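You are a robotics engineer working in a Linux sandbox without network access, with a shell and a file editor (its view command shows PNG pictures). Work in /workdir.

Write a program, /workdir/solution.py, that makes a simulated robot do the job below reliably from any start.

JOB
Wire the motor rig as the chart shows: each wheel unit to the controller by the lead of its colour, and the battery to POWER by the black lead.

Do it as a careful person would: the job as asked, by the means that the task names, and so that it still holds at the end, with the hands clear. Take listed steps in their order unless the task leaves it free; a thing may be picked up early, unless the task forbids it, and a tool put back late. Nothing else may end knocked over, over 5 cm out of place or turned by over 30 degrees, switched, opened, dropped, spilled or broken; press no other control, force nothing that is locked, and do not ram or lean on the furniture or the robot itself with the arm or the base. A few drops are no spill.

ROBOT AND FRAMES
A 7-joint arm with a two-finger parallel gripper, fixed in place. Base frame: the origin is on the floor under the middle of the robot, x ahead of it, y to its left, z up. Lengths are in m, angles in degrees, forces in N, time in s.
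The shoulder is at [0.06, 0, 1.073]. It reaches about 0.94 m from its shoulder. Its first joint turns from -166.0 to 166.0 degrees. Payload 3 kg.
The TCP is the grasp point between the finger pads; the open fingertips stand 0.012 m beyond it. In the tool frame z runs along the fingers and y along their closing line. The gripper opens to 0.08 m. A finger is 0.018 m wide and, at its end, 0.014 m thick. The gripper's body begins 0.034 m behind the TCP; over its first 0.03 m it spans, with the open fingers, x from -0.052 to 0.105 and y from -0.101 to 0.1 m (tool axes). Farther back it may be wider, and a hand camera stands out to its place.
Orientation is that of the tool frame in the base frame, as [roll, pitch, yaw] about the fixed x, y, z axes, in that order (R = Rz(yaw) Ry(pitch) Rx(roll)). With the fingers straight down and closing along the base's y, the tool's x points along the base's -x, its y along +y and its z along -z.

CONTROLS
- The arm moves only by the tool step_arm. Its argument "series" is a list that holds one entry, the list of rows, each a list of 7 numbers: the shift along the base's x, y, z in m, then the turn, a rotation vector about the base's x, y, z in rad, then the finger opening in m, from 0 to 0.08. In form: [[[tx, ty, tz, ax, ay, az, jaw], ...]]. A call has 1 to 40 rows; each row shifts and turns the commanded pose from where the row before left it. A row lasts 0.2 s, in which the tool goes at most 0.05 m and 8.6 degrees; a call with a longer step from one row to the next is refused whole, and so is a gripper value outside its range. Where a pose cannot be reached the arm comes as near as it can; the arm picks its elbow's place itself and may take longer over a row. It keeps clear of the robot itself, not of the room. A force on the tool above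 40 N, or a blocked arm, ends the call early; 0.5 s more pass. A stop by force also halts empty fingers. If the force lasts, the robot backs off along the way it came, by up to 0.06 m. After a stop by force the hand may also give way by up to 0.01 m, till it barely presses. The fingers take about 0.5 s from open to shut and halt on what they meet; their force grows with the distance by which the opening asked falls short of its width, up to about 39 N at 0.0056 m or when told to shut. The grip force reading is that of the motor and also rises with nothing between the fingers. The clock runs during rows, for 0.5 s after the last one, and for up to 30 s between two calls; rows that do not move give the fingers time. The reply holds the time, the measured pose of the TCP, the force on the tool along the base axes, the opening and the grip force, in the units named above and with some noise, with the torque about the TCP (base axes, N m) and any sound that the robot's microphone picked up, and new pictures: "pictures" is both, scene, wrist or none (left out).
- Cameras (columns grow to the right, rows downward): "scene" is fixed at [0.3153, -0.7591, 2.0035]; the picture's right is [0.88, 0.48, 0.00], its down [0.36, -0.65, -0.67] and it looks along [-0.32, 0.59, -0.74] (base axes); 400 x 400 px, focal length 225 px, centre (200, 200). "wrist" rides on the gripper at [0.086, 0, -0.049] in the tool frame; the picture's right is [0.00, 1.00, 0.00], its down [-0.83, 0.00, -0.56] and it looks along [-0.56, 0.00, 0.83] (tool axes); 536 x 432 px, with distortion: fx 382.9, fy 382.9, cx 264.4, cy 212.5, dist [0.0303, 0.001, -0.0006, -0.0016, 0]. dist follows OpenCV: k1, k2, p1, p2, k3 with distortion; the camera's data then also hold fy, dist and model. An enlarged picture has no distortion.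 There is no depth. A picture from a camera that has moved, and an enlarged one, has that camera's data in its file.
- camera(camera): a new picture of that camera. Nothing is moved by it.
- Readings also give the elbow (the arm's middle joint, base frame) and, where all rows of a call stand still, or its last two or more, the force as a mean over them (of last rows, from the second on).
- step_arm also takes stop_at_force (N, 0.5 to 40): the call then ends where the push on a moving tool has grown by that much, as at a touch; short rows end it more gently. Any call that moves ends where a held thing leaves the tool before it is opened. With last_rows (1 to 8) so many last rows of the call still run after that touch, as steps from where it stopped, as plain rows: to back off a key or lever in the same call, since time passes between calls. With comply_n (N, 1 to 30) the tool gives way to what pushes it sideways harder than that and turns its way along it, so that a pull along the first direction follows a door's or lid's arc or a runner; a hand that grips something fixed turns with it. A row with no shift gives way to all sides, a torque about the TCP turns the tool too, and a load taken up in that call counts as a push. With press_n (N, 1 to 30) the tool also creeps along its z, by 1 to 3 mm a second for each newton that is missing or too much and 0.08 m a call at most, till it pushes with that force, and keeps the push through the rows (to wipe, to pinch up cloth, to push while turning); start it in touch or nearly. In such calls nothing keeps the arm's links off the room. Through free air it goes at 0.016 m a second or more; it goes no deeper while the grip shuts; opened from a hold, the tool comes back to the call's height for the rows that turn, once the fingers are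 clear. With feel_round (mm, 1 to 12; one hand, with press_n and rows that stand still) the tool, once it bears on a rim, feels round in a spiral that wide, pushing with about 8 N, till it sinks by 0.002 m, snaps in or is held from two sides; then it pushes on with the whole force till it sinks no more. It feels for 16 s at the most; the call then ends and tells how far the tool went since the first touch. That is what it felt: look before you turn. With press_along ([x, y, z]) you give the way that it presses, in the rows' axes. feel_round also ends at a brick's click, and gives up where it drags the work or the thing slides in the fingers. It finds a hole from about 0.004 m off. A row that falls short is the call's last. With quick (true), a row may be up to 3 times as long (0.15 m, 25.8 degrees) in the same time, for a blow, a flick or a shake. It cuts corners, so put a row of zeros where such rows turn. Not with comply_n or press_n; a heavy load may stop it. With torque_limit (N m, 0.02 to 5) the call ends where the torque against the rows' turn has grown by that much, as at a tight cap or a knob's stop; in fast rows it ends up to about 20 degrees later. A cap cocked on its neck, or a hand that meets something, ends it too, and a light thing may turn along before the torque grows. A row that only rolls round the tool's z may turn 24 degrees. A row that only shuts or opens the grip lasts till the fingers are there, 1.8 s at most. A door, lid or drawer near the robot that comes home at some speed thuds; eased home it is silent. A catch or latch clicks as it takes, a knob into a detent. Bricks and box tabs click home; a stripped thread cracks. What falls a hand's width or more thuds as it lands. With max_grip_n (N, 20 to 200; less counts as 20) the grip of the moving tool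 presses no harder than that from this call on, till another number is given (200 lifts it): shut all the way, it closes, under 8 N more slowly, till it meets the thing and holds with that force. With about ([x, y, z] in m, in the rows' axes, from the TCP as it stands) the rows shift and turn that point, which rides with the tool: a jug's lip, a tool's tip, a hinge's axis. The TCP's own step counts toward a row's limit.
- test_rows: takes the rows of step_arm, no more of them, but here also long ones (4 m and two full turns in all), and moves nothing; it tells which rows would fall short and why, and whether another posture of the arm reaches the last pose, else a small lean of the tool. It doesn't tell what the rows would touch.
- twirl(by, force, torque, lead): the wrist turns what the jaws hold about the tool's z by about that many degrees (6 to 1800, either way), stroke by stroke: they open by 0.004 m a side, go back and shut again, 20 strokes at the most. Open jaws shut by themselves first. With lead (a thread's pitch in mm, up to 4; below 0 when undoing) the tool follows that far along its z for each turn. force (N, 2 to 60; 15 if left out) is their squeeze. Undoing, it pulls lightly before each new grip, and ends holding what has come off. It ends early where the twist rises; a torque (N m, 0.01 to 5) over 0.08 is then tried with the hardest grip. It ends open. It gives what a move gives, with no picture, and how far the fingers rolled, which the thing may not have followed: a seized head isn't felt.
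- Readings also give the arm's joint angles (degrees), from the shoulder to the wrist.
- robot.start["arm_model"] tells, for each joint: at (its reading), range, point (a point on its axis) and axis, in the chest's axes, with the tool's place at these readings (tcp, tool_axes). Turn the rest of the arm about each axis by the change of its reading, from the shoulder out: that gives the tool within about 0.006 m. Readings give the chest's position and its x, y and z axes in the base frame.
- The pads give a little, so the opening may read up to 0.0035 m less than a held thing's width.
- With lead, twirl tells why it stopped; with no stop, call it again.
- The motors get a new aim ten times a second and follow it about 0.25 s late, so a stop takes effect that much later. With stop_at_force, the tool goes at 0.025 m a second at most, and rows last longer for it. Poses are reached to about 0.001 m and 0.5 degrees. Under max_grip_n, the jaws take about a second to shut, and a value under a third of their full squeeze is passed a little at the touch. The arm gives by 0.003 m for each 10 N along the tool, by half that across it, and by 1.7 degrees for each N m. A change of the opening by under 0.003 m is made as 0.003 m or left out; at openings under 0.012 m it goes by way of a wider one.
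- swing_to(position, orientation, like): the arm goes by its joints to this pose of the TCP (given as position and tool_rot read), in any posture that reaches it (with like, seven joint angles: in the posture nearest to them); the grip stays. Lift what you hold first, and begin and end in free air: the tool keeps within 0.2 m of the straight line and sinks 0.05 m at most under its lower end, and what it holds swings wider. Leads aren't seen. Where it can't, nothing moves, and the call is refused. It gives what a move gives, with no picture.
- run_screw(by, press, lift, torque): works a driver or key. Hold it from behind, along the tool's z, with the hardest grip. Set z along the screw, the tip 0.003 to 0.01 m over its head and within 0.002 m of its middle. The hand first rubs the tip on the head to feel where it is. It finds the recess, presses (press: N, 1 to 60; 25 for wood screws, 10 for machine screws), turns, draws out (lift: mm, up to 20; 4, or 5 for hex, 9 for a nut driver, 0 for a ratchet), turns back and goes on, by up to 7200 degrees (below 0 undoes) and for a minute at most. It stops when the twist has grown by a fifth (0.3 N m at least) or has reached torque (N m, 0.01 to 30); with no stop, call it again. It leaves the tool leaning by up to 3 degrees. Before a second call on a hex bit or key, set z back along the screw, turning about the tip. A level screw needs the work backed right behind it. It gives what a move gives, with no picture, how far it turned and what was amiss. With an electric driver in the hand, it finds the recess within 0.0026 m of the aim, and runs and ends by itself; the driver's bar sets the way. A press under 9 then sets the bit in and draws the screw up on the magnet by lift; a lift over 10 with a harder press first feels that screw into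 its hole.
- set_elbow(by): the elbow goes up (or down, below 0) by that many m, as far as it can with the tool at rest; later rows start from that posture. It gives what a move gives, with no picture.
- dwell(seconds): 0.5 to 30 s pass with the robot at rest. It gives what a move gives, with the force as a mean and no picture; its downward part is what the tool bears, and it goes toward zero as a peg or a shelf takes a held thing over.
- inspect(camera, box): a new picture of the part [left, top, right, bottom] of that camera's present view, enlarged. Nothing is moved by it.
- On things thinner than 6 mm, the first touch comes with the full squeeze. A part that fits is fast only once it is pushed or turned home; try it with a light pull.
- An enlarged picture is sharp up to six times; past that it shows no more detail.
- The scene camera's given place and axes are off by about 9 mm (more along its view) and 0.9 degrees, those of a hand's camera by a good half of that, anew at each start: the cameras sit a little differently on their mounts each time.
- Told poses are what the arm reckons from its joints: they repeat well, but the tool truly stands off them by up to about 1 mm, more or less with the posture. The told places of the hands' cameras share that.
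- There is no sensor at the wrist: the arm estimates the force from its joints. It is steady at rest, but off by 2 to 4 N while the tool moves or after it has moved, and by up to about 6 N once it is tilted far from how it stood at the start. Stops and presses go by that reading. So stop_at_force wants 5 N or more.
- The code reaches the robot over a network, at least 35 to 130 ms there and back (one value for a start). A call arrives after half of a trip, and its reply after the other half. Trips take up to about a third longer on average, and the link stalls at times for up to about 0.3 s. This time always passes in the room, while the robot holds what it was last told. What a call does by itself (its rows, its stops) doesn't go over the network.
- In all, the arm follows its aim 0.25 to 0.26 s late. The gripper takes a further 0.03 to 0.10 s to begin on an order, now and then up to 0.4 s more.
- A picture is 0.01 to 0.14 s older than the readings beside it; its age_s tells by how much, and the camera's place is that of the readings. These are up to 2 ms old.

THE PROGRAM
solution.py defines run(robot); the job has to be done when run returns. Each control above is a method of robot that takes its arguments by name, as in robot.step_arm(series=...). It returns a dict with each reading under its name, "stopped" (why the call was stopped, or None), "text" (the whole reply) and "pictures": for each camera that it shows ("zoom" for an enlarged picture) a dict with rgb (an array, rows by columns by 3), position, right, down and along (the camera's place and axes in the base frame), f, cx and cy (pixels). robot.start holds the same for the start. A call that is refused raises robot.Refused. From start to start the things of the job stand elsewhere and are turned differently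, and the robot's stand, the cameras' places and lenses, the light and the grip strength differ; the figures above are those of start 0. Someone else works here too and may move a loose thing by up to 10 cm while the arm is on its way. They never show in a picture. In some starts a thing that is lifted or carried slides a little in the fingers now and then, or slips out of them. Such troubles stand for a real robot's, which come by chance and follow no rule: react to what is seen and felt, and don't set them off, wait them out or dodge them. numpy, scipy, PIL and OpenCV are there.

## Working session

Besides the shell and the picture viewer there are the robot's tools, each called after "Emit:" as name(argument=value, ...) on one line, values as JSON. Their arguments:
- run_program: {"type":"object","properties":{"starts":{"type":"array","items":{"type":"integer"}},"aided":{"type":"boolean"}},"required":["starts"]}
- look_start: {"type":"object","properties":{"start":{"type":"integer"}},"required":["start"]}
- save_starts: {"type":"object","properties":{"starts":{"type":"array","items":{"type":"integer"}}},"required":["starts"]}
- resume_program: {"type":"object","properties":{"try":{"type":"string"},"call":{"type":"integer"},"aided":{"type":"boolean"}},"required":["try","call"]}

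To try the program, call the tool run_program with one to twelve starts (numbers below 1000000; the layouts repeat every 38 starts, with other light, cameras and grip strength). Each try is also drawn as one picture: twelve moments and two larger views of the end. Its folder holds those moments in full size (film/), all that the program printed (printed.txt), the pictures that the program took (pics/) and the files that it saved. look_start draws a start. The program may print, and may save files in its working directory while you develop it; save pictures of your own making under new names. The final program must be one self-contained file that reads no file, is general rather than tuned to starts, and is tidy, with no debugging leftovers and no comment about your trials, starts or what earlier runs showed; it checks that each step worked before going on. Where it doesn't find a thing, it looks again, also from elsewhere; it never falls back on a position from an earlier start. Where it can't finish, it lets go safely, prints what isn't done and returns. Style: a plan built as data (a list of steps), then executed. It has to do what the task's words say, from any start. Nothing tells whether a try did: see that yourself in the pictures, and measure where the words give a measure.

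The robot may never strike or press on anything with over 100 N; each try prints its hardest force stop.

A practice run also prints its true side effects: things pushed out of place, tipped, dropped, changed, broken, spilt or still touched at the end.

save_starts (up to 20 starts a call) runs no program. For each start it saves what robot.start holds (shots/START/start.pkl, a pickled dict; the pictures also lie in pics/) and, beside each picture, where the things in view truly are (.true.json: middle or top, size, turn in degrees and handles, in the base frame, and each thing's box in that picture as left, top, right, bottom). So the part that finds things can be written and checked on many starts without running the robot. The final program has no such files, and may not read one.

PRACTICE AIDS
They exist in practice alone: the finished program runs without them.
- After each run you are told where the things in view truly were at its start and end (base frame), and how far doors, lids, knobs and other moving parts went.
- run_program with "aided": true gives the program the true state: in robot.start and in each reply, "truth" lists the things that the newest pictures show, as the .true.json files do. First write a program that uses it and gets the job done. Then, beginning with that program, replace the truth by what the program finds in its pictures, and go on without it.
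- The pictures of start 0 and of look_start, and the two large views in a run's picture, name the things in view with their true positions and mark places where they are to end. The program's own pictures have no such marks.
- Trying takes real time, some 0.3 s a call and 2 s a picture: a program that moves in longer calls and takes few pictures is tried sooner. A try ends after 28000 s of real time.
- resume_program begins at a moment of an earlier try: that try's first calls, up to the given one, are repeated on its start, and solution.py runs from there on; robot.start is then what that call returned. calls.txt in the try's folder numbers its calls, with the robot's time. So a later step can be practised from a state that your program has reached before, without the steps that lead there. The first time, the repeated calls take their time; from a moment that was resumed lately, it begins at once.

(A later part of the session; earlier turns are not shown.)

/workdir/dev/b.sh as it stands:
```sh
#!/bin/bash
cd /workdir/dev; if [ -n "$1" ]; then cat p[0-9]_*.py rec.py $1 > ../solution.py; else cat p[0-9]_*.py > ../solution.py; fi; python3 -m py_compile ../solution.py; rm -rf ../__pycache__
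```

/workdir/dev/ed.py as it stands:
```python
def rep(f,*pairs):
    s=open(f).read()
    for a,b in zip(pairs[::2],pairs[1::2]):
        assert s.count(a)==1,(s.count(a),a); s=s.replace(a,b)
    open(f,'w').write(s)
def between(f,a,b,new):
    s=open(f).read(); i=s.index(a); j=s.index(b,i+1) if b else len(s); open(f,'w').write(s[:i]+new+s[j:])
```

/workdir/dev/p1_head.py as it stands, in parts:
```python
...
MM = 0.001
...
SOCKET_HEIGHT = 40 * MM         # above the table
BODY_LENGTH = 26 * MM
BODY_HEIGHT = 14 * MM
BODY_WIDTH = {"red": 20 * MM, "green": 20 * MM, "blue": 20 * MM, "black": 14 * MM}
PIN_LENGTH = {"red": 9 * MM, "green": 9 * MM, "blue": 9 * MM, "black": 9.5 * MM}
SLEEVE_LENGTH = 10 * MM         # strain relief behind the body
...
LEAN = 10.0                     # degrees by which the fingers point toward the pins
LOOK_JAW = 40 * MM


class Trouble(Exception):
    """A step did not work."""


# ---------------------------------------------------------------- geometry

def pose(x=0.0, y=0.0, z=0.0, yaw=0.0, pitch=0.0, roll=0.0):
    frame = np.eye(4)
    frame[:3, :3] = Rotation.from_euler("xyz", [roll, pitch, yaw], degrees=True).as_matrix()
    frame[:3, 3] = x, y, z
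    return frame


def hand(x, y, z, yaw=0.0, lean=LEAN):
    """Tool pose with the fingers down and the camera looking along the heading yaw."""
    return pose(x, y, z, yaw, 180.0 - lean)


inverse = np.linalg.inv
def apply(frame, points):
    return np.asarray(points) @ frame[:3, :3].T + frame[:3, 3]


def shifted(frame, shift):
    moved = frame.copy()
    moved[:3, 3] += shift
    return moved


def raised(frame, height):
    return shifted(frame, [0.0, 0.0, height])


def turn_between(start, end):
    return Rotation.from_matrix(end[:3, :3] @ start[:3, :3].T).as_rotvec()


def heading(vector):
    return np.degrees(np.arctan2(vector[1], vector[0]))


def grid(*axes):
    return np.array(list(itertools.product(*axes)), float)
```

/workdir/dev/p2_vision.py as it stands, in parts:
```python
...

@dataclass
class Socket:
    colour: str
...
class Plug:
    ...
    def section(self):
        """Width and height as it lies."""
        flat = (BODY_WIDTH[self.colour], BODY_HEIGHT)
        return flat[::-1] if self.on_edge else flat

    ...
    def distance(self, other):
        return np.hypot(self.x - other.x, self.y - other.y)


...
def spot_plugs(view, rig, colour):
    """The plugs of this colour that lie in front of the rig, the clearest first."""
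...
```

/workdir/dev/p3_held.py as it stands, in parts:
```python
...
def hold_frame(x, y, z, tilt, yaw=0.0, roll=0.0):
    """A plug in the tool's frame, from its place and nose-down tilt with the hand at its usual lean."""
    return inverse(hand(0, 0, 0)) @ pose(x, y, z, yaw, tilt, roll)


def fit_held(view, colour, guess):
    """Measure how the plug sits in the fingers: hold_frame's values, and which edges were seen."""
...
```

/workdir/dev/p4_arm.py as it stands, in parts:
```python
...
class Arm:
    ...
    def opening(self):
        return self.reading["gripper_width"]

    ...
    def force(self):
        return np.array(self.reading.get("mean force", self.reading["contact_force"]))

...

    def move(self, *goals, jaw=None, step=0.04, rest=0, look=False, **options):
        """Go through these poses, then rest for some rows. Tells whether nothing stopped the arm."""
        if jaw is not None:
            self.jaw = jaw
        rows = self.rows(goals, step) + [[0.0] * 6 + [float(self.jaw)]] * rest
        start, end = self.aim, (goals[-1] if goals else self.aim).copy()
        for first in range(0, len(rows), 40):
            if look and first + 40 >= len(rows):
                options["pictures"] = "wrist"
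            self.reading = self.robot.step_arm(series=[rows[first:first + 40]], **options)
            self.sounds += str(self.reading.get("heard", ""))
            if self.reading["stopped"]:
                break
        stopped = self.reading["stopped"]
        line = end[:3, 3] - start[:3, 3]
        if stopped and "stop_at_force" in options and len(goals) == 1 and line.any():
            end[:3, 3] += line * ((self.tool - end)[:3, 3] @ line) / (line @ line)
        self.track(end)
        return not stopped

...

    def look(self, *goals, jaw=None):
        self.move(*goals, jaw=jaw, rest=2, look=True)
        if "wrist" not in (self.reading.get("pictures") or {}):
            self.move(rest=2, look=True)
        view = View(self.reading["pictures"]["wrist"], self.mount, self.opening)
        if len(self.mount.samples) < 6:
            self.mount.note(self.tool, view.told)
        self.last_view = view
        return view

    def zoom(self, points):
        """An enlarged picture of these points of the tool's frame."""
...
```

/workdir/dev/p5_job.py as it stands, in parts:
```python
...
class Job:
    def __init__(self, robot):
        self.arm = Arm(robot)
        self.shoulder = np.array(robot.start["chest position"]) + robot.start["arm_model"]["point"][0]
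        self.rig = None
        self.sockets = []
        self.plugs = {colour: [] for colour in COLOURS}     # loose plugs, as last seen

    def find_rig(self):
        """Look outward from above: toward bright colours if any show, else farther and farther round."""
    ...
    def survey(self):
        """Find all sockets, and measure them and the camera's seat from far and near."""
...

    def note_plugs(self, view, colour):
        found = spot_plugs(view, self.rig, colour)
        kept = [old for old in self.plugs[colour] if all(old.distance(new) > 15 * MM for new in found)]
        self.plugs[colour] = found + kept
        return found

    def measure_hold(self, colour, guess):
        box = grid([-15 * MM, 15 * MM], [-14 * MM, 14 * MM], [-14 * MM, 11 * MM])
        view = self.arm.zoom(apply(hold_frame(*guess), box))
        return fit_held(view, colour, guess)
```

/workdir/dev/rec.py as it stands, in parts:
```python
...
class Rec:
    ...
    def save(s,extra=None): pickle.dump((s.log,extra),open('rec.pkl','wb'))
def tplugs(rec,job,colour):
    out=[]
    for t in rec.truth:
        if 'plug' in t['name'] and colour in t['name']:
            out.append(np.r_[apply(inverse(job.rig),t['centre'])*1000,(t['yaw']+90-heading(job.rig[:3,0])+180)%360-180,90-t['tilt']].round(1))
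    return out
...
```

```bash
cd /workdir/dev; python3 - <<'E'
from ed import *
between('p4_arm.py','    def move(self','    def look(self','''    def move(self, *goals, jaw=None, step=0.04, rest=0, look=False, touching=False, **options):
        """Go through these poses, then rest for some rows. Tells whether nothing stopped the arm."""
        if jaw is not None:
            self.jaw = jaw
        rows = self.rows(goals, step) + [[0.0] * 6 + [float(self.jaw)]] * rest
        for first in range(0, len(rows), 40):
            if look and first + 40 >= len(rows):
                options["pictures"] = "wrist"
            self.reading = self.robot.step_arm(series=[rows[first:first + 40]], **options)
            self.sounds += str(self.reading.get("heard", ""))
            if self.reading["stopped"]:
                break
        if self.reading["stopped"] or "press_n" in options:
            self.aim, self.aim_count = self.tool, 0
        else:
            self.aim = goals[-1].copy() if goals else self.aim
            if touching:
                self.aim_count = min(self.aim_count, 2)
            elif goals:
                self.track()
        return not self.reading["stopped"]

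    def track(self):
        """In free air the tool scatters round the commanded pose, so the readings are averaged."""
        shift, turn = (self.tool - self.aim)[:3, 3], turn_between(self.aim, self.tool)
        lost = np.linalg.norm(shift) > 1.6 * MM or np.degrees(np.linalg.norm(turn)) > 1.0
        self.aim_count = 1 if lost else min(self.aim_count + 1, 6)
        self.aim = shifted(self.aim, shift / self.aim_count)
        self.aim[:3, :3] = Rotation.from_rotvec(turn / self.aim_count).as_matrix() @ self.aim[:3, :3]

    def grip(self, jaw):
        self.move(jaw=jaw, rest=2, touching=True)

''')
between('p5_job.py','    def note_plugs',None,'''    def note_plugs(self, view, colour):
        found = spot_plugs(view, self.rig, colour)
        kept = [old for old in self.plugs[colour] if all(old.distance(new) > 15 * MM for new in found)]
        self.plugs[colour] = found + kept
        return found

    # ------------------------------------------------------------ moving about

    @property
    def place(self):
        """The tool's commanded pose in the rig's frame."""
        return inverse(self.rig) @ self.arm.aim

    def rise(self):
        """Go straight up to where the hand is above the rig and the leads."""
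        missing = TRAVEL_HEIGHT - self.place[2, 3]
        if missing > 3 * MM:
            self.arm.move(raised(self.arm.aim, missing), step=0.02)

    def look_from(self, place):
        self.rise()
        return self.arm.look(self.rig @ place, jaw=LOOK_JAW)

    def obstacles(self, but=None):
        loose = [plug for plugs in self.plugs.values() for plug in plugs if plug is not but]
        return obstacles(self.sockets, loose)

    # ------------------------------------------------------------ fetching a plug

    def plug_for(self, socket):
        """The left plug of a lead is for its left socket, so that the lead gets no twist."""
        free = sorted((s for s in self.sockets if s.colour == socket.colour and not s.filled), key=lambda s: s.y)
        plugs = sorted(self.plugs[socket.colour][:len(free)], key=lambda plug: plug.y)
        return plugs[min(free.index(socket), len(plugs) - 1)] if plugs else None

    def locate(self, socket):
        """Get a close look at the plug for this socket; search the table if it is not where it was."""
        colour = socket.colour
        lookouts = [hand(x, socket.y + y, z, yaw, 0) for x, y, z, yaw in LOOKOUTS]
        for _ in range(len(lookouts) + 8):
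            plug = self.plug_for(socket)
            if plug is not None:
                over = pose(plug.x, plug.y, yaw=np.clip(plug.yaw, -45, 45))
                self.plugs[colour].remove(plug)
                for seen in self.note_plugs(self.look_from(over @ hand(-0.01, 0, TRAVEL_HEIGHT)), colour):
                    if seen.distance(plug) < 20 * MM:
                        return seen
            elif lookouts:
                self.note_plugs(self.look_from(lookouts.pop(0)), colour)
        raise Trouble(f"no loose {colour} plug is to be seen")

    def pick(self, plug):
        """Take the plug and lift it. Tells whether it sits in the fingers as it must for plugging in."""
        grasp, jaw = choose_grasp(plug, self.obstacles(but=plug))
        self.plugs[plug.colour].remove(plug)
        goal = self.rig @ grasp
        self.arm.move(raised(goal, TRAVEL_HEIGHT - grasp[2, 3]), raised(goal, 22 * MM), jaw=jaw, step=0.02)
        down = self.arm.move(goal, step=2.5 * MM, stop_at_force=7, touching=True)
        if down or self.arm.tool[2, 3] < goal[2, 3] + 2 * MM:
            self.arm.grip(0.0)
            self.held = Held(plug.colour, inverse(self.arm.tool) @ self.rig @ plug.frame, self.arm.opening)
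        if self.held is None or not -4 * MM < self.arm.opening - plug.section[0] < 9 * MM:
            self.let_go()
            self.plugs[plug.colour].insert(0, plug)
            raise Trouble("the fingers missed the plug")
        self.rise()
        square = abs(self.arm.opening + PAD_GIVE - BODY_WIDTH[plug.colour]) < 1.0 * MM
        return square and self.held.frame[0, 0] < 0

    def check_grip(self):
        if self.arm.opening < self.held.width - 4 * MM:
            self.note_release()
            raise Trouble("the plug slipped out of the fingers")

    def note_release(self):
        """Remember that the plug is to be looked for under the hand."""
        frame = inverse(self.rig) @ self.arm.tool @ self.held.frame
        plug = Plug(self.held.colour, min(frame[0, 3], -30 * MM), frame[1, 3], heading(frame[:3, 0]), False, 0.0)
        self.plugs[plug.colour].insert(0, plug)
        self.held = None

    def let_go(self):
        self.held = None
        self.arm.grip(min(self.arm.opening + 8 * MM, 0.08))
        self.rise()

    def lay_down(self):
        """Put the held plug on a free spot in front of the rig, pointing at it as nearly as can be."""
        self.rise()
        self.check_grip()
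        now = self.place @ self.held.frame
        yaw = 0.0 if self.held.frame[0, 0] < 0 else -np.copysign(110, heading(now[:3, 0]))
        spots = grid(np.arange(-0.2, -0.095, 0.02), now[1, 3] + np.arange(-0.1, 0.101, 0.02))
        spots = spots[np.argsort(np.linalg.norm(spots - now[:2, 3], axis=1))]
        places = [hand(x, y, GRIP_HEIGHT + BODY_HEIGHT / 2 - SOCKET_HEIGHT, yaw) for x, y in spots]
        blocks = self.obstacles()
        place = next((p for p in places if clearance(p, 0.05, blocks, solid=True) > 0), places[0])
        goal = self.rig @ place
        self.arm.move(raised(goal, TRAVEL_HEIGHT - place[2, 3]), raised(goal, 25 * MM), step=0.02)
        self.check_grip()
        self.arm.move(raised(goal, MM), step=2 * MM, stop_at_force=6, touching=True)
        self.note_release()
        self.let_go()

    # ------------------------------------------------------------ plugging in

    def before(self, socket, depth, y=0.0, z=0.0):
        """The tool's pose that puts the ends of the held plug's pins this deep into the socket."""
        return self.rig @ pose(depth, socket.y + y, z) @ inverse(self.held.tip)

    def depth(self):
        return (inverse(self.rig) @ self.arm.tool @ self.held.tip)[0, 3]

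    def present(self, socket):
        """Bring the plug before its socket and measure there how it sits in the fingers."""
        arm, held = self.arm, self.held
        arm.look(self.before(socket, -25 * MM, z=25 * MM), self.before(socket, -12 * MM, z=7 * MM), step=0.025)
        self.check_grip()
        box = grid([-18, 18], [-14, 14], [-16, 13]) * MM
        view = arm.zoom(apply(held.frame, box))
        held.values, seen = fit_held(view, held.colour, held.values)
        return seen

    def push(self, socket):
        """Push by small steps till the plug clicks, or till it plainly bears on the rim."""
        arm = self.arm
        for _ in range(14):
            arm.move(shifted(arm.aim, 1.5 * MM * self.rig[:3, 0]), step=MM, rest=2, touching=True)
            self.check_grip()
            if "snap" in arm.sounds or (self.idle_force - arm.force) @ self.rig[:3, 0] > (24 if self.depth() > 2.3 * MM else 8):
                break
        return "snap" in arm.sounds

    def insert(self, socket):
        arm = self.arm
        for attempt in range(3):
            self.present(socket)
            for depth in (-7, -4, -1.5):
                arm.move(self.before(socket, depth * MM), step=4 * MM, rest=2)
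                self.check_grip()
            self.idle_force, arm.sounds = arm.force, ""
            if attempt:
                arm.move(rest=2, press_n=9, feel_round=2 + attempt, press_along=self.rig[:3, 0].tolist())
            if "snap" in arm.sounds or self.push(socket):
                arm.move(arm.tool, step=2 * MM, touching=True)
                socket.filled = True
                self.let_go()
                return
            arm.move(shifted(arm.tool, (-10 * MM - self.depth()) * self.rig[:3, 0]), step=4 * MM)
        raise Trouble("the plug does not go in")

    def connect(self, socket):
        trouble = None
        for _ in range(6):
            try:
                if self.held is not None:
                    self.lay_down()
                if self.pick(self.locate(socket)):
                    return self.insert(socket)
            except Trouble as error:
                trouble = error
        if self.held is not None:
            self.lay_down()
        raise trouble or Trouble("the plug cannot be taken squarely")

    def order(self):
        """Plugs that lie where a plugged lead would hang over them go first, then short ways."""
        waiting = {socket: self.plug_for(socket) for socket in self.sockets}

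        def cost(socket):
            plug = waiting[socket]
            covered = sum(other.x > -0.13 and abs(other.y - socket.y) < 0.035
                          for other in waiting.values() if other is not None and other is not plug)
            return covered + (abs(plug.y - socket.y) if plug else 0.5)

        order = []
        while waiting:
            order.append(min(waiting, key=cost))
            del waiting[order[-1]]
        return order
''')
rep('p5_job.py','''# loose plugs, as last seen
''','''# loose plugs, as last seen
        self.held = None
''')
rep('p4_arm.py','''    def look(self, *goals, jaw=None):
        self.move(*goals, jaw=jaw, rest=2, look=True)''','''    def look(self, *goals, **options):
        self.move(*goals, rest=2, look=True, **options)''')
rep('p1_head.py','''LOOK_JAW = 40 * MM
''','''LOOK_JAW = 40 * MM
PAD_GIVE = 0.9 * MM             # the opening reads this much less than a held plug's width
GRIP_HEIGHT = 11 * MM           # TCP above the plug's middle: the fingertips stay above leads on the table
TRAVEL_HEIGHT = 42 * MM         # TCP above the sockets

# Places from which to search for a plug: x, y from its socket, z and heading.
LOOKOUTS = [(-0.17, 0, 0.25, 0), (-0.22, 0.2, 0.25, 0), (-0.22, -0.2, 0.25, 0), (-0.05, 0, 0.1, 0),
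            (-0.1, 0.15, 0.14, 20), (-0.1, -0.15, 0.14, -20), (-0.1, 0.3, 0.14, 0), (-0.1, -0.3, 0.14, 0),
            (-0.3, 0, 0.25, 0)]
''')
rep('p2_vision.py','''@dataclass
class Socket''','''@dataclass(eq=False)
class Socket''','''@dataclass
class Plug''','''@dataclass(eq=False)
class Plug''')
open('p3_held.py','a').write('''class Held:
    """The plug in the fingers, which square it up between their pads."""

    def __init__(self, colour, frame, width):
        level = hand(0, 0, 0) @ frame
        tilt = -np.degrees(np.arcsin(level[2, 0]))
        self.values = np.array([level[0, 3], 0, level[2, 3], tilt, 180.0 * (level[0, 0] < 0), 0])
        self.colour = colour
        self.width = width

    @property
    def frame(self):
        return hold_frame(*self.values)

    @property
    def tip(self):
        return self.frame @ pose(BODY_LENGTH / 2 + PIN_LENGTH[self.colour])


# ---------------------------------------------------------------- room for the hand

def obstacles(sockets, plugs):
    """What stands on the table, as blocks: the frame at the middle of the top, half length and half width."""
    ys = [socket.y for socket in sockets]
    middle, half = (max(ys) + min(ys)) / 2, (max(ys) - min(ys)) / 2
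    blocks = [(pose(0.05, middle, 21 * MM), 0.05, half + 0.05),     # the units
              (pose(0.27, middle, 0.4), 0.2, 1.0)]                  # the chart behind them
    for socket in sockets:
        if socket.unit == "wheel unit":
            blocks.append((pose(0.045, socket.y, 39 * MM), 0.024, 0.024))
        if socket.filled:
            blocks.append((pose(-BODY_LENGTH / 2, socket.y, 8 * MM), BODY_LENGTH / 2, BODY_WIDTH[socket.colour] / 2))
            blocks.append((pose(-BODY_LENGTH, socket.y, 5 * MM), SLEEVE_LENGTH, 3 * MM))
    for plug in plugs:
        blocks.append((raised(plug.frame, plug.section[1] / 2), BODY_LENGTH / 2, plug.section[0] / 2))
        blocks.append((raised(plug.frame, 4 * MM), BODY_LENGTH / 2 + SLEEVE_LENGTH, 5 * MM))
    return blocks


def clearance(tool, jaw, blocks, solid=False):
    """Least height of the hand above the table and the blocks. With solid, the gap between the fingers counts."""
    across = np.linspace(-101, 101, 21)
    finger = np.r_[grid([-9, 0, 9], [0, 5, 10, 14], [12]), grid([-10.5, 0, 10.5], [0, 9, 18], [-5]),
                   grid([-10.5, 0, 10.5], [22, 27], [-17])] * MM + [0, jaw / 2, 0]
    parts = [finger, finger * [1, -1, 1],
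             grid([-19, 0, 19], across, [-34]) * MM, grid([-28, 28], across, [-60]) * MM,
             grid([-52, -40], across[5:-5], [-46]) * MM, grid([45, 75, 105], across[5:-5], [-34]) * MM]
    if solid:
        parts.append(grid(np.linspace(-0.03, 0.03, 7), np.linspace(-jaw / 2, jaw / 2, 7), [0.008]))
    points = apply(tool, np.concatenate(parts))
    least = points[:, 2].min() + SOCKET_HEIGHT
    for frame, *half in blocks:
        local = apply(inverse(frame), points)
        least = local[np.all(np.abs(local[:, :2]) < np.add(half, 2 * MM), axis=1), 2].min(initial=least)
    return least


def choose_grasp(plug, blocks):
    """The squarest way to take the plug that leaves the hand room: the tool's pose and the opening."""
    choices = [
        {0: 0, 180: 40},                                            # from behind or from the front
        {0: 0, 6: 2, -6: 2, 12: 5, -12: 5, 17: 9, -17: 9},          # turned against the plug
        {0: 0, 4: 3, -4: 3, 8: 8, -8: 8},                           # tipped to the side
        {LEAN: 0, LEAN + 6: 2, LEAN - 8: 4},
        {GRIP_HEIGHT: 0, GRIP_HEIGHT + 3.5 * MM: 12},
        {-2 * MM: 0, -6 * MM: 3, -11 * MM: 14, 8 * MM: 14},         # along the plug
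        {11 * MM: 0, 5 * MM: 1.5},                                  # spare opening
    ]
    width, height = plug.section
    for way in sorted(itertools.product(*choices), key=lambda way: sum(c[k] for c, k in zip(choices, way))):
        side, twist, tip, lean, above, along, spare = way
        tool = plug.frame @ pose(along, 0, (height - BODY_HEIGHT) / 2, side + twist, 0, tip) @ hand(0, 0, above, lean=lean)
        jaw = width + spare + 22 * MM * np.radians(abs(twist)) + 14 * MM * np.radians(abs(tip))
        if abs(heading(-tool[:3, 0])) < 125 and clearance(tool, jaw, blocks) > MM:
            return tool, jaw
    raise Trouble("the hand has no room at the plug")


''')
E
cat > e4.py <<'E'
import traceback
U=np.array([1e3,1e3,1e3,1,1,1])
def instrument(job,rec):
    out=open('log.txt','w'); arm=job.arm; job.ev=[]
    def say(*a): print('[%d]'%(len(rec.log)-1),*a,file=out,flush=True)
    def wrap(name,after=None,before=None,o=job):
        f=getattr(o,name)
        def g(*a,**k):
            if before: before(*a)
            try: r=f(*a,**k)
            except Trouble as e:
                if not hasattr(e,'said'): e.said=1; say('  TROUBLE in',name,e); job.ev.append('%d:%s'%(len(rec.log)-1,str(e)[4:24]))
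                raise
            if after: after(r,*a)
            return r
        setattr(o,name,g)
    near=lambda c,p: min(tplugs(rec,job,c)+[np.zeros(5)],key=lambda t:np.linalg.norm(t[:3]-p*1000))
    wrap('survey',lambda r:say('rig',job.rig[:3,3]*1000,round(heading(job.rig[:3,0]),2),'mount',arm.mount.error*U,'\n',*[c+''.join(map(pl,p)) for c,p in job.plugs.items()]))
    def start(s): job.cur=s; say('CONNECT',s)
    wrap('connect',before=start)
    wrap('note_plugs',lambda r,v,c:say('  saw',c,*map(pl,r),*tplugs(rec,job,c)))
    wrap('pick',lambda r,p:say('  picked',r,arm.opening,arm.reading['grasp_force'],job.held.values*U))
    wrap('lay_down',before=lambda:(say('  LAY DOWN'),job.ev.append('%d:lay'%(len(rec.log)-1))))
    def pres(seen,s):
        P=inverse(job.rig)@arm.last_view.tool@job.held.frame; c=apply(P,[-0.0005,0,0]); t=near(s.colour,c)
        say('  hold',job.held.values*U,''.join(map(str,job.held.seen*1)) if hasattr(job.held,'seen') else ''.join(map(str,seen*1)),*(('err',c*1000-t[:3],round(np.degrees(-P[2,0])-t[4],1),'yaw',t[3]) if t.any() else ()))
    wrap('present',pres)
    def mv(r,*a):
        if arm.reading['stopped']: say('    STOP',arm.reading['stopped'][:260])
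        if job.held is not None and hasattr(job,'cur') and job.depth()>-0.0025:
            P=inverse(job.rig@pose(0,job.cur.y))@arm.tool@job.held.tip; say('      ',(P[:3,3]*1000).round(1),'F',(arm.force@job.rig[:3,:3]).round(1),arm.reading.get('heard',''))
        elif arm.reading.get('heard'): say('    heard',arm.reading['heard'])
    wrap('move',mv,o=arm)
    wrap('push',lambda r,*a: r or job.ev.append('%d:blocked'%(len(rec.log)-1)))
    return say
def run(robot):
    rec=Rec(robot); job=Job(rec); say=instrument(job,rec)
    try:
        job.find_rig(); job.survey()
        for s in job.order():
            try: job.connect(s)
            except Trouble: pass
        job.look_from(hand(-0.2,0,0.3,lean=0))
    finally:
        print('filled',sum(s.filled for s in job.sockets),*job.ev); rec.save({'rig':job.rig})
E
bash b.sh e4.py
```

```text
(no output)
```

Emit:
run_program(starts=[0,10,13], aided=true)

```text
start 0: the program ran to its end; ended at 406 s after 254 calls; force stops 0; side effects: none; picture: runs/012_start0/film.png
truly, at the start (base frame, m): red motor lead middle [0.341, 0.488, 0.743]; red motor plug middle [0.393, 0.608, 0.747], turned -38.0 degrees; red motor plug middle [0.465, 0.543, 0.747], turned -48.0 degrees; green motor lead middle [0.43, 0.39, 0.743]; green motor plug middle [0.528, 0.48, 0.747], turned -66.0 degrees; green motor plug middle [0.564, 0.387, 0.747], turned -70.0 degrees; blue motor lead middle [0.233, 0.652, 0.743]; blue motor plug middle [0.31, 0.762, 0.747], turned -57.0 degrees; blue motor plug middle [0.364, 0.679, 0.747], turned -57.0 degrees; black power lead middle [0.578, 0.309, 0.743]; black power plug middle [0.648, 0.423, 0.747], turned -54.0 degrees; black power plug middle [0.707, 0.342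, 0.747], turned -54.0 degrees
truly, at the end (base frame, m): red motor lead middle [0.381, 0.569, 0.758]; red motor plug middle [0.422, 0.698, 0.78], turned -45.0 degrees; red motor plug middle [0.498, 0.624, 0.78], turned -45.0 degrees; green motor lead middle [0.516, 0.441, 0.758]; green motor plug middle [0.53, 0.591, 0.78], turned -45.0 degrees; green motor plug middle [0.67, 0.451, 0.78], turned -45.0 degrees; blue motor lead middle [0.385, 0.593, 0.764]; blue motor plug middle [0.351, 0.769, 0.78], turned -45.0 degrees; blue motor plug middle [0.562, 0.559, 0.78], turned -45.0 degrees; black power lead middle [0.592, 0.368, 0.759]; black power plug middle [0.595, 0.526, 0.78], turned -44.0 degrees; black power plug middle [0.748, 0.374, 0.78], turned -45.0 degrees
filled 8 118:blocked 139:blocked 160:blocked 161:lay

start 10: the program ran to its end; ended at 644 s after 346 calls; force stops 0; side effects: none; picture: runs/012_start10/film.png
truly, at the start (base frame, m): red motor lead middle [0.277, 0.498, 0.743]; red motor plug middle [0.391, 0.568, 0.747], turned -36.0 degrees; green motor lead middle [0.418, 0.36, 0.743]; green motor plug middle [0.419, 0.494, 0.747], turned -22.0 degrees; green motor plug middle [0.511, 0.455, 0.747], turned -22.0 degrees; blue motor lead middle [0.117, 0.648, 0.743]; black power lead middle [0.335, 0.303, 0.742]; black power plug middle [0.436, 0.389, 0.747], turned -73.0 degrees; black power plug middle [0.469, 0.294, 0.747], turned -70.0 degrees
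truly, at the end (base frame, m): red motor lead middle [0.307, 0.572, 0.757]; red motor plug middle [0.352, 0.699, 0.78], turned -45.0 degrees; red motor plug middle [0.427, 0.623, 0.78], turned -45.0 degrees; green motor lead middle [0.445, 0.441, 0.758]; green motor plug middle [0.459, 0.591, 0.78], turned -45.0 degrees; green motor plug middle [0.599, 0.451, 0.78], turned -45.0 degrees; blue motor lead middle [0.316, 0.593, 0.764]; blue motor plug middle [0.281, 0.769, 0.78], turned -45.0 degrees; blue motor plug middle [0.492, 0.559, 0.78], turned -45.0 degrees; black power lead middle [0.519, 0.37, 0.759]; black power plug middle [0.525, 0.526, 0.78], turned -45.0 degrees; black power plug middle [0.677, 0.373, 0.78], turned -45.0 degrees
filled 8 42:blocked 50:blocked 58:blocked 59:lay 78:blocked 113:blocked 125:blocked 201:blocked 212:blocked 220:blocked 221:lay 284:blocked 292:blocked 304:blocked 305:lay 323:blocked 331:blocked

start 13: the program ran to its end; ended at 1661 s after 832 calls; force stops 2, the hardest at 40 N; side effects: none; picture: runs/012_start13/film.png
truly, at the start (base frame, m): red motor lead middle [0.18, 0.548, 0.744]; red motor plug middle [0.289, 0.639, 0.747], turned -84.0 degrees; red motor plug middle [0.3, 0.539, 0.747], turned -84.0 degrees; green motor lead middle [0.35, 0.383, 0.743]; green motor plug middle [0.402, 0.506, 0.747], turned -45.0 degrees; green motor plug middle [0.473, 0.435, 0.747], turned -45.0 degrees; blue motor lead middle [0.092, 0.48, 0.741]; blue motor plug middle [0.151, 0.6, 0.747], turned -48.0 degrees; blue motor plug middle [0.218, 0.525, 0.747], turned -48.0 degrees; black power lead middle [0.4, 0.254, 0.743]; black power plug middle [0.466, 0.37, 0.747], turned -52.0 degrees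; black power plug middle [0.528, 0.292, 0.747], turned -52.0 degrees
truly, at the end (base frame, m): red motor lead middle [0.256, 0.56, 0.758]; red motor plug middle [0.281, 0.698, 0.78], turned -45.0 degrees; red motor plug middle [0.356, 0.624, 0.78], turned -45.0 degrees; green motor lead middle [0.375, 0.441, 0.756]; green motor plug middle [0.388, 0.591, 0.779], turned -45.0 degrees; green motor plug middle [0.528, 0.451, 0.78], turned -45.0 degrees; blue motor lead middle [0.245, 0.594, 0.759]; blue motor plug middle [0.21, 0.769, 0.78], turned -45.0 degrees; blue motor plug middle [0.421, 0.559, 0.779], turned -45.0 degrees; black power lead middle [0.386, 0.317, 0.744]; black power plug middle [0.397, 0.466, 0.747], turned -28.0 degrees; black power plug middle [0.55, 0.315, 0.747], turned -84.0 degrees
filled 6 28:blocked 40:blocked 48:blocked 49:lay 77:blocked 89:blocked 102:blocked 103:lay 132:blocked 144:blocked 155:blocked 156:lay 182:blocked 194:blocked 206:blocked 207:lay 233:blocked 245:blocked 257:blocked 258:lay 283:blocked 295:blocked 307:blocked 308:lay 313:plug does not go in 327:blocked 335:blocked 407:blocked 415:blocked 450:blocked 458:blocked 468:blocked 469:lay 496:blocked 504:blocked 516:blocked 517:lay 543:blocked 551:blocked 566:blocked 567:lay 593:blocked 601:blocked 612:blocked 613:lay 642:blocked 654:blocked 666:blocked 667:lay 693:blocked 701:blocked 716:blocked 717:lay 722:plug does not go in 736:blocked 748:blocked 776:blocked 789:blocked 797:blocked 798:lay 817:blocked
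```

```bash
cd /workdir/runs; head -1 012_start0/log.txt; grep -E "CONNECT|hold|picked" 012_start0/log.txt; sed -n '/^\[106\]/,/^\[140\]/p' 012_start0/log.txt; head -1 012_start10/log.txt;  sed -n '/^\[3[0-9]\]/,/^\[59\]/p' 012_start10/log.txt; grep -E "CONNECT|hold" 012_start10/log.txt
```

```text
[8]   saw red (-98.9 132.5 yaw 8 s0.95) (-93.7 34.9 yaw -5 s0.94) [-98.6 131.5 -32.9   6.9   0. ]
[8] CONNECT black lead to the battery
[13]   picked True 0.0132 39.2 [  1.91   0.   -11.08   0.2    0.     0.  ]
[15]   hold [  2.09  -0.01 -10.37   0.29   0.02  -0.1 ] 1111111111 err [0.16 0.59 0.46] 0.2 yaw -0.1
[30] CONNECT blue lead to the wheel unit
[35]   picked True 0.0191 39.6 [  2.04   0.   -10.09   0.     0.     0.  ]
[37]   hold [ 2.3   0.02 -9.8  -0.35 -0.06  0.1 ] 1111111111 err [-0.06  0.87 -0.17] -0.5 yaw -0.1
[51] CONNECT red lead to the controller
[56]   picked True 0.0191 39.1 [  2.44   0.   -10.23  -0.1    0.     0.  ]
[58]   hold [ 2.4   0.01 -9.79 -0.12 -0.05  0.13] 1111111111 err [-0.66  0.73 -0.59] -0.0 yaw -0.1
[73] CONNECT green lead to the controller
[78]   picked True 0.0191 39.3 [  3.03   0.   -10.25   0.1    0.     0.  ]
[80]   hold [ 2.48  0.04 -9.96  0.31 -0.02 -0.01] 1111111111 err [-0.78  0.67  0.62] 0.3 yaw -0.1
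[94] CONNECT black lead to the controller
[99]   picked True 0.0132 38.9 [  2.28   0.   -11.36   0.     0.     0.  ]
[101]   hold [ -0.99  -0.01  -6.75 -24.72   0.03   0.15] 1011110110 err [-3.6   0.97  3.83] -24.0 yaw -0.1
[121]   hold [  7.81  -0.03 -14.53 -56.95  -0.06   0.01] 1111111111 err [ 2.77  0.89 -5.42] -55.5 yaw -0.1
[142]   hold [  1.4   -0.16 -10.29 -56.97  -0.    -0.  ] 1111111111 err [-1.05  0.14  1.49] -56.1 yaw -0.1
[171]   picked True 0.0132 38.7 [  1.06   0.   -10.35  -0.     0.     0.  ]
[173]   hold [ 0.7  -0.05 -9.74  0.58  0.01  0.  ] 1111111111 err [-0.58  0.16  0.23] 0.5 yaw 0.9
[188] CONNECT green lead to the wheel unit
[193]   picked True 0.0191 39.3 [  2.38   0.   -10.36   0.     0.     0.  ]
[195]   hold [ 2.41  0.13 -9.65 -1.93 -0.12  0.24] 1111111111 err [ 0.67  1.04 -0.16] -0.7 yaw -1.1
[210] CONNECT blue lead to the controller
[215]   picked True 0.0191 38.8 [  2.22   0.   -10.61   0.     0.     0.  ]
[217]   hold [  2.07   0.13 -10.08  -1.06  -0.03  -0.14] 1111111111 err [0.4  1.02 0.68] -0.0 yaw -1.1
[232] CONNECT red lead to the wheel unit
[237]   picked True 0.0191 38.8 [  2.27   0.   -10.62   0.2    0.     0.  ]
[239]   hold [ 2.26  0.12 -9.8  -1.37 -0.08 -0.05] 1111111111 err [-0.39  1.23  0.24] -0.5 yaw -1.1
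[106]        [ 1.2 -0.4 -0.1] F [-0.7  0.   0.2] 
[107]        [ 1.3  0.1 -0.7] F [-3.8 -0.2 -0.1] 
[108]        [ 1.5  0.8 -1. ] F [-6.4  1.2  0.5] 
[109]        [ 1.4  0.8 -1. ] F [-5.6  2.5 -0. ] 
[110]        [ 1.4  0.8 -1. ] F [-5.7  2.6  0.1] 
[111]        [ 1.5  0.7 -1. ] F [-6.6  2.   0.5] 
[112]        [ 1.5  0.7 -1. ] F [-5.7  2.4  0. ] 
[113]        [ 1.4  0.7 -0.9] F [-6.5  2.4  0.7] 
[114]        [ 1.4  0.7 -0.9] F [-6.   2.4  0.4] 
[115]        [ 1.4  0.6 -1.2] F [-5.1  0.9 -1.8] 
[116]        [ 1.4  0.6 -1.1] F [-5.3  0.9 -1.7] 
[117]        [ 1.4  0.8 -0.8] F [-5.1  1.1 -0.6] 
[118]        [ 1.4  0.8 -0.7] F [-5.   1.4 -0.5] 
[121]   hold [  7.81  -0.03 -14.53 -56.95  -0.06   0.01] 1111111111 err [ 2.77  0.89 -5.42] -55.5 yaw -0.1
[142]   hold [  1.4   -0.16 -10.29 -56.97  -0.    -0.  ] 1111111111 err [-1.05  0.14  1.49] -56.1 yaw -0.1
[161]   LAY DOWN
[164]     STOP stopped in row 13: the force on the tool changed by as much as was asked; the commanded pose now lies on the row's line, as far along as the tool got
[167]   saw black (-95.3 -69.2 yaw 23 s0.90) [-96.1 -69.4 -32.9  22.9   1. ]
[171]   picked True 0.0132 38.7 [  1.06   0.   -10.35  -0.     0.     0.  ]
[173]   hold [ 0.7  -0.05 -9.74  0.58  0.01  0.  ] 1111111111 err [-0.58  0.16  0.23] 0.5 yaw 0.9
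[176]        [-1.3 -0.5 -0.1] F [-0.   0.9  0.7] 
[177]        [-0.2 -0.3 -0. ] F [-1.2  1.5  0.7] 
[178]        [ 1.2 -0.2  0.2] F [-3.6  1.8  0.9] 
[179]        [ 2.2 -0.2  0.2] F [-4.5  1.2  1.5] 
[180]        [ 2.7 -0.1  0.2] F [-6.4  1.1  1.7] 
[181]        [ 3.6 -0.2  0.3] F [-7.2  0.5  1.5] 
[182]        [ 4.1 -0.2  0.3] F [-9.7  0.5  2.1] 
[183]        [ 5.  -0.2  0.4] F [-12.2   0.4   3.4] 
[184]        [ 7.9 -0.1  0.2] F [-10.1   1.6   2.9] 
[185]        [ 9.1 -0.   0.3] F [-9.1  2.1  1.8] snap
[186]        [ 9.1 -0.1  0.3] F [-1.5  2.1 -0.3] 
[188] CONNECT green lead to the wheel unit
[189]   saw green (-134.0 -145.7 yaw -27 s0.96) [-134.3 -145.7  -32.8  -27.1    0. ]
[193]   picked True 0.0191 39.3 [  2.38   0.   -10.36   0.     0.     0.  ]
[195]   hold [ 2.41  0.13 -9.65 -1.93 -0.12  0.24] 1111111111 err [ 0.67  1.04 -0.16] -0.7 yaw -1.1
[198]        [-2.   0.2  0.1] F [ 0.2  0.7 -0.3] 
[199]        [ 0.  -0.5 -0.1] F [0.2 0.7 0. ] 
[200]        [1.2 0.5 0.4] F [-3.   1.1  0.7] 
[201]        [1.8 0.4 0.4] F [-4.1  1.3  0.4] 
[202]        [2.3 0.4 0.1] F [-4.6  1.5  0.7] 
[203]        [3.  0.6 0.2] F [-9.1  2.4  2.3] 
[204]        [4.5 0.4 0.2] F [-10.5   2.7   1.8] 
[205]        [5.1 0.4 0.2] F [-12.7   2.9   2.8] 
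[206]        [5.3 0.4 0.4] F [-13.9   3.    3.1] 
[207]        [8.7 0.4 0.3] F [-7.6  2.3  2.7] snap
[208]        [8.7 0.4 0.2] F [ 4.   1.3 -0.3] 
[210] CONNECT blue lead to the controller
[211]   saw blue (-68.5 201.9 yaw -11 s0.96) [-14.2 274.9   0.1  -0.1   0. ] [-68.1 201.4 -32.9 -11.1   0. ]
[215]   picked True 0.0191 38.8 [  2.22   0.   -10.61   0.     0.     0.  ]
[217]   hold [  2.07   0.13 -10.08  -1.06  -0.03  -0.14] 1111111111 err [0.4  1.02 0.68] -0.0 yaw -1.1
[220]        [-2.2  0.3  0. ] F [ 0.6  1.6 -0.1] 
[221]        [-0.4 -0.1  0.2] F [ 0.6  1.6 -0.3] 
[222]        [0.4 0.4 0.6] F [-1.   2.   0.1] 
[223]        [1.6 0.4 0.5] F [-2.2  2.9  0.9] 
[224]        [2.1 0.4 0.5] F [-2.8  2.9  1.1] 
[225]        [2.7 0.5 0.2] F [-6.9  2.8  1.9] 
[226]        [3.9 0.4 0.2] F [-8.6  2.8  2.4] 
[227]        [4.4 0.4 0.2] F [-10.7   3.1   2.3] 
[228]        [5.3 0.4 0.2] F [-12.9   1.3   3.4] 
[229]        [8.2 0.6 0.4] F [-6.8  2.8  2.4] snap
[230]        [8.2 0.6 0.4] F [ 4.1  1.4 -0.5] 
[232] CONNECT red lead to the wheel unit
[233]   saw red (-98.2 132.5 yaw 2 s0.96) [-97.9 132.2 -32.9   1.9   0. ] [-13.1  68.4   0.1  -0.1   0. ]
[237]   picked True 0.0191 38.8 [  2.27   0.   -10.62   0.2    0.     0.  ]
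[239]   hold [ 2.26  0.12 -9.8  -1.37 -0.08 -0.05] 1111111111 err [-0.39  1.23  0.24] -0.5 yaw -1.1
[242]        [-1.8 -0.6 -0.3] F [ 0.4  0.  -0.7] 
[243]        [-0.5 -0.7 -0.2] F [-0.1  0.7 -0.3] 
[244]        [0.5 0.5 0.4] F [-3.   2.4  0.5] 
[245]        [1.6 0.5 0.3] F [-3.7  3.6 -0. ] 
[246]        [2.3 0.5 0.6] F [-5.8  2.5  2.6] 
[247]        [3.5 0.7 0.3] F [-7.4  2.5  3.5] 
[248]        [4.1 0.7 0.3] F [-9.9  1.5  3.9] 
[249]        [5.3 0.7 0. ] F [-13.    1.8   4.9] 
[250]        [8.  0.7 0.4] F [-8.1  3.8  3.3] snap
[251]        [8.1 0.7 0.3] F [-0.1  2.7  0.1] 
[7]   saw red (-93.5 152.0 yaw 10 s0.95) (-78.1 53.1 yaw 6 s0.92) [-94.1 152.2 -33.2   9.    0. ]
[33]   picked True 0.0192 38.2 [  2.47   0.   -10.9    0.01   0.     0.  ]
[35]   hold [  1.17  -0.02 -13.03  16.09   0.03  -0.12] 1110110101 err [-1.07 -0.52 -1.86] 15.7 yaw 0.0
[38]        [-1.1 -0.2 -0.1] F [ 0.4  1.4 -0.5] 
[39]        [-0.4  0.2 -0.2] F [ 0.   2.4 -0.9] 
[40]        [0.2 0.4 0. ] F [-3.8  2.7 -0.9] 
[41]        [0.2 0.5 0. ] F [-7.1  1.3  0.1] 
[42]        [ 0.2  0.5 -0.1] F [-13.9  -0.    1.5] 
[45]   hold [  0.78  -0.13 -15.57  21.1    0.05  -0.25] 1111011101 err [-0.9  -0.54 -4.45] 21.1 yaw 0.0
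[48]        [-1.9 -0.3 -0.3] F [-0.9  1.9  0. ] 
[49]        [ 1.3 -0.1 -5.3] F [-8.4  1.2  0.4] 
[50]        [ 1.4 -0.2 -5.2] F [-11.6  -0.4   0.2] 
[53]   hold [  1.64  -0.25 -15.96  21.13   0.05  -0.06] 1111001101 err [ 1.56 -0.83 -4.74] 20.9 yaw 0.0
[56]        [-1.5 -0.1  0. ] F [-1.6  1.  -0.5] 
[57]        [2.3 0.1 0.4] F [-8.6  0.6  0.6] 
[58]        [ 2.2 -0.   0.4] F [-12.3   1.3  -1.5] 
[59]   LAY DOWN
[7] CONNECT red lead to the controller
[14]   hold [  1.81  -0.03 -10.76  -1.42   0.01   0.07] 1101111011 err [ 0.21 -0.59  0.79] -1.3 yaw 0.0
[28] CONNECT blue lead to the wheel unit
[35]   hold [  1.17  -0.02 -13.03  16.09   0.03  -0.12] 1110110101 err [-1.07 -0.52 -1.86] 15.7 yaw 0.0
[45]   hold [  0.78  -0.13 -15.57  21.1    0.05  -0.25] 1111011101 err [-0.9  -0.54 -4.45] 21.1 yaw 0.0
[53]   hold [  1.64  -0.25 -15.96  21.13   0.05  -0.06] 1111001101 err [ 1.56 -0.83 -4.74] 20.9 yaw 0.0
[71]   hold [  1.89  -0.03 -13.08  13.86   0.     0.06] 1111010101 err [ 0.09 -0.66 -2.03] 13.8 yaw 0.0
[81]   hold [  2.12   0.02 -11.87  -4.79  -0.05   0.16] 1101111011 err [-0.09  0.38  0.24] -1.2 yaw 0.0
[91] CONNECT black lead to the controller
[98]   hold [  2.91  -0.04 -16.33  23.55   0.02  -0.08] 1011010110 err [ 0.59 -0.26 -4.69] 22.7 yaw 0.0
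[116]   hold [ 4.59 -0.36 -9.01 17.41  0.06 -0.05] 0000000010 err [ 2.21 -0.52  3.04] 15.7 yaw 0.0
[128]   hold [  1.28  -0.03 -11.13   2.06   0.05   0.22] 1111111111 err [-0.74 -0.56 -0.42] 0.5 yaw 0.0
[139] CONNECT green lead to the controller
[146]   hold [  2.08   0.06 -10.52  -1.01  -0.06   0.16] 1101111011 err [-0.66 -0.    0.7 ] -2.0 yaw 0.0
[160] CONNECT green lead to the wheel unit
[167]   hold [  2.47   0.16 -10.23  -1.06  -0.09   0.62] 1101111011 err [-0.39  0.01  0.94] -1.0 yaw -1.0
[181] CONNECT black lead to the battery
[188]   hold [  0.7    0.14 -14.82  24.18  -0.    -0.17] 1011110110 err [-0.44 -0.42 -4.21] 24.3 yaw 0.0
[204]   hold [  2.34   0.07 -16.17  21.08   0.02  -0.28] 0111101110 err [ 3.03 -0.7  -5.38] 21.8 yaw 0.0
[215]   hold [  0.64  -0.   -17.33  12.88  -0.01   0.04] 1010110101 err [ 1.96 -0.31 -7.33] 13.9 yaw 0.0
[233]   hold [  2.96   0.02 -11.15  -1.85  -0.02   0.07] 1101111011 err [ 0.15 -0.21 -0.33] 1.3 yaw 0.0
[248] CONNECT blue lead to the controller
[255]   hold [  2.87  -0.11 -10.69  -3.23   0.08   0.07] 1101111011 err [-0.5  -1.05  0.26] -1.0 yaw 1.0
[270] CONNECT red lead to the wheel unit
[277]   hold [  2.53   0.05 -13.49  13.49  -0.04   0.16] 1111010101 err [-0.27 -0.63 -2.32] 14.5 yaw -1.0
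[287]   hold [ -0.5    0.16 -14.84  25.64  -0.02  -0.05] 1010110101 err [-2.68 -0.7  -4.55] 26.8 yaw -1.0
[295]   hold [  1.31   0.32 -15.59  25.54  -0.04   0.  ] 1110110110 err [ 0.85  0.47 -4.  ] 26.8 yaw 0.0
[317]   hold [  0.82  -0.04 -12.17  13.74   0.03  -0.12] 1110110001 err [-0.69 -0.45 -1.27] 13.7 yaw 0.0
[326]   hold [ -0.95  -0.04 -13.73  24.98   0.04  -0.27] 1010110101 err [-2.05 -0.22 -3.33] 25.2 yaw 0.0
[334]   hold [  1.9    0.   -10.27   0.19   0.03  -0.09] 1101111011 err [-0.15 -0.59  0.37] 0.9 yaw 0.0
```

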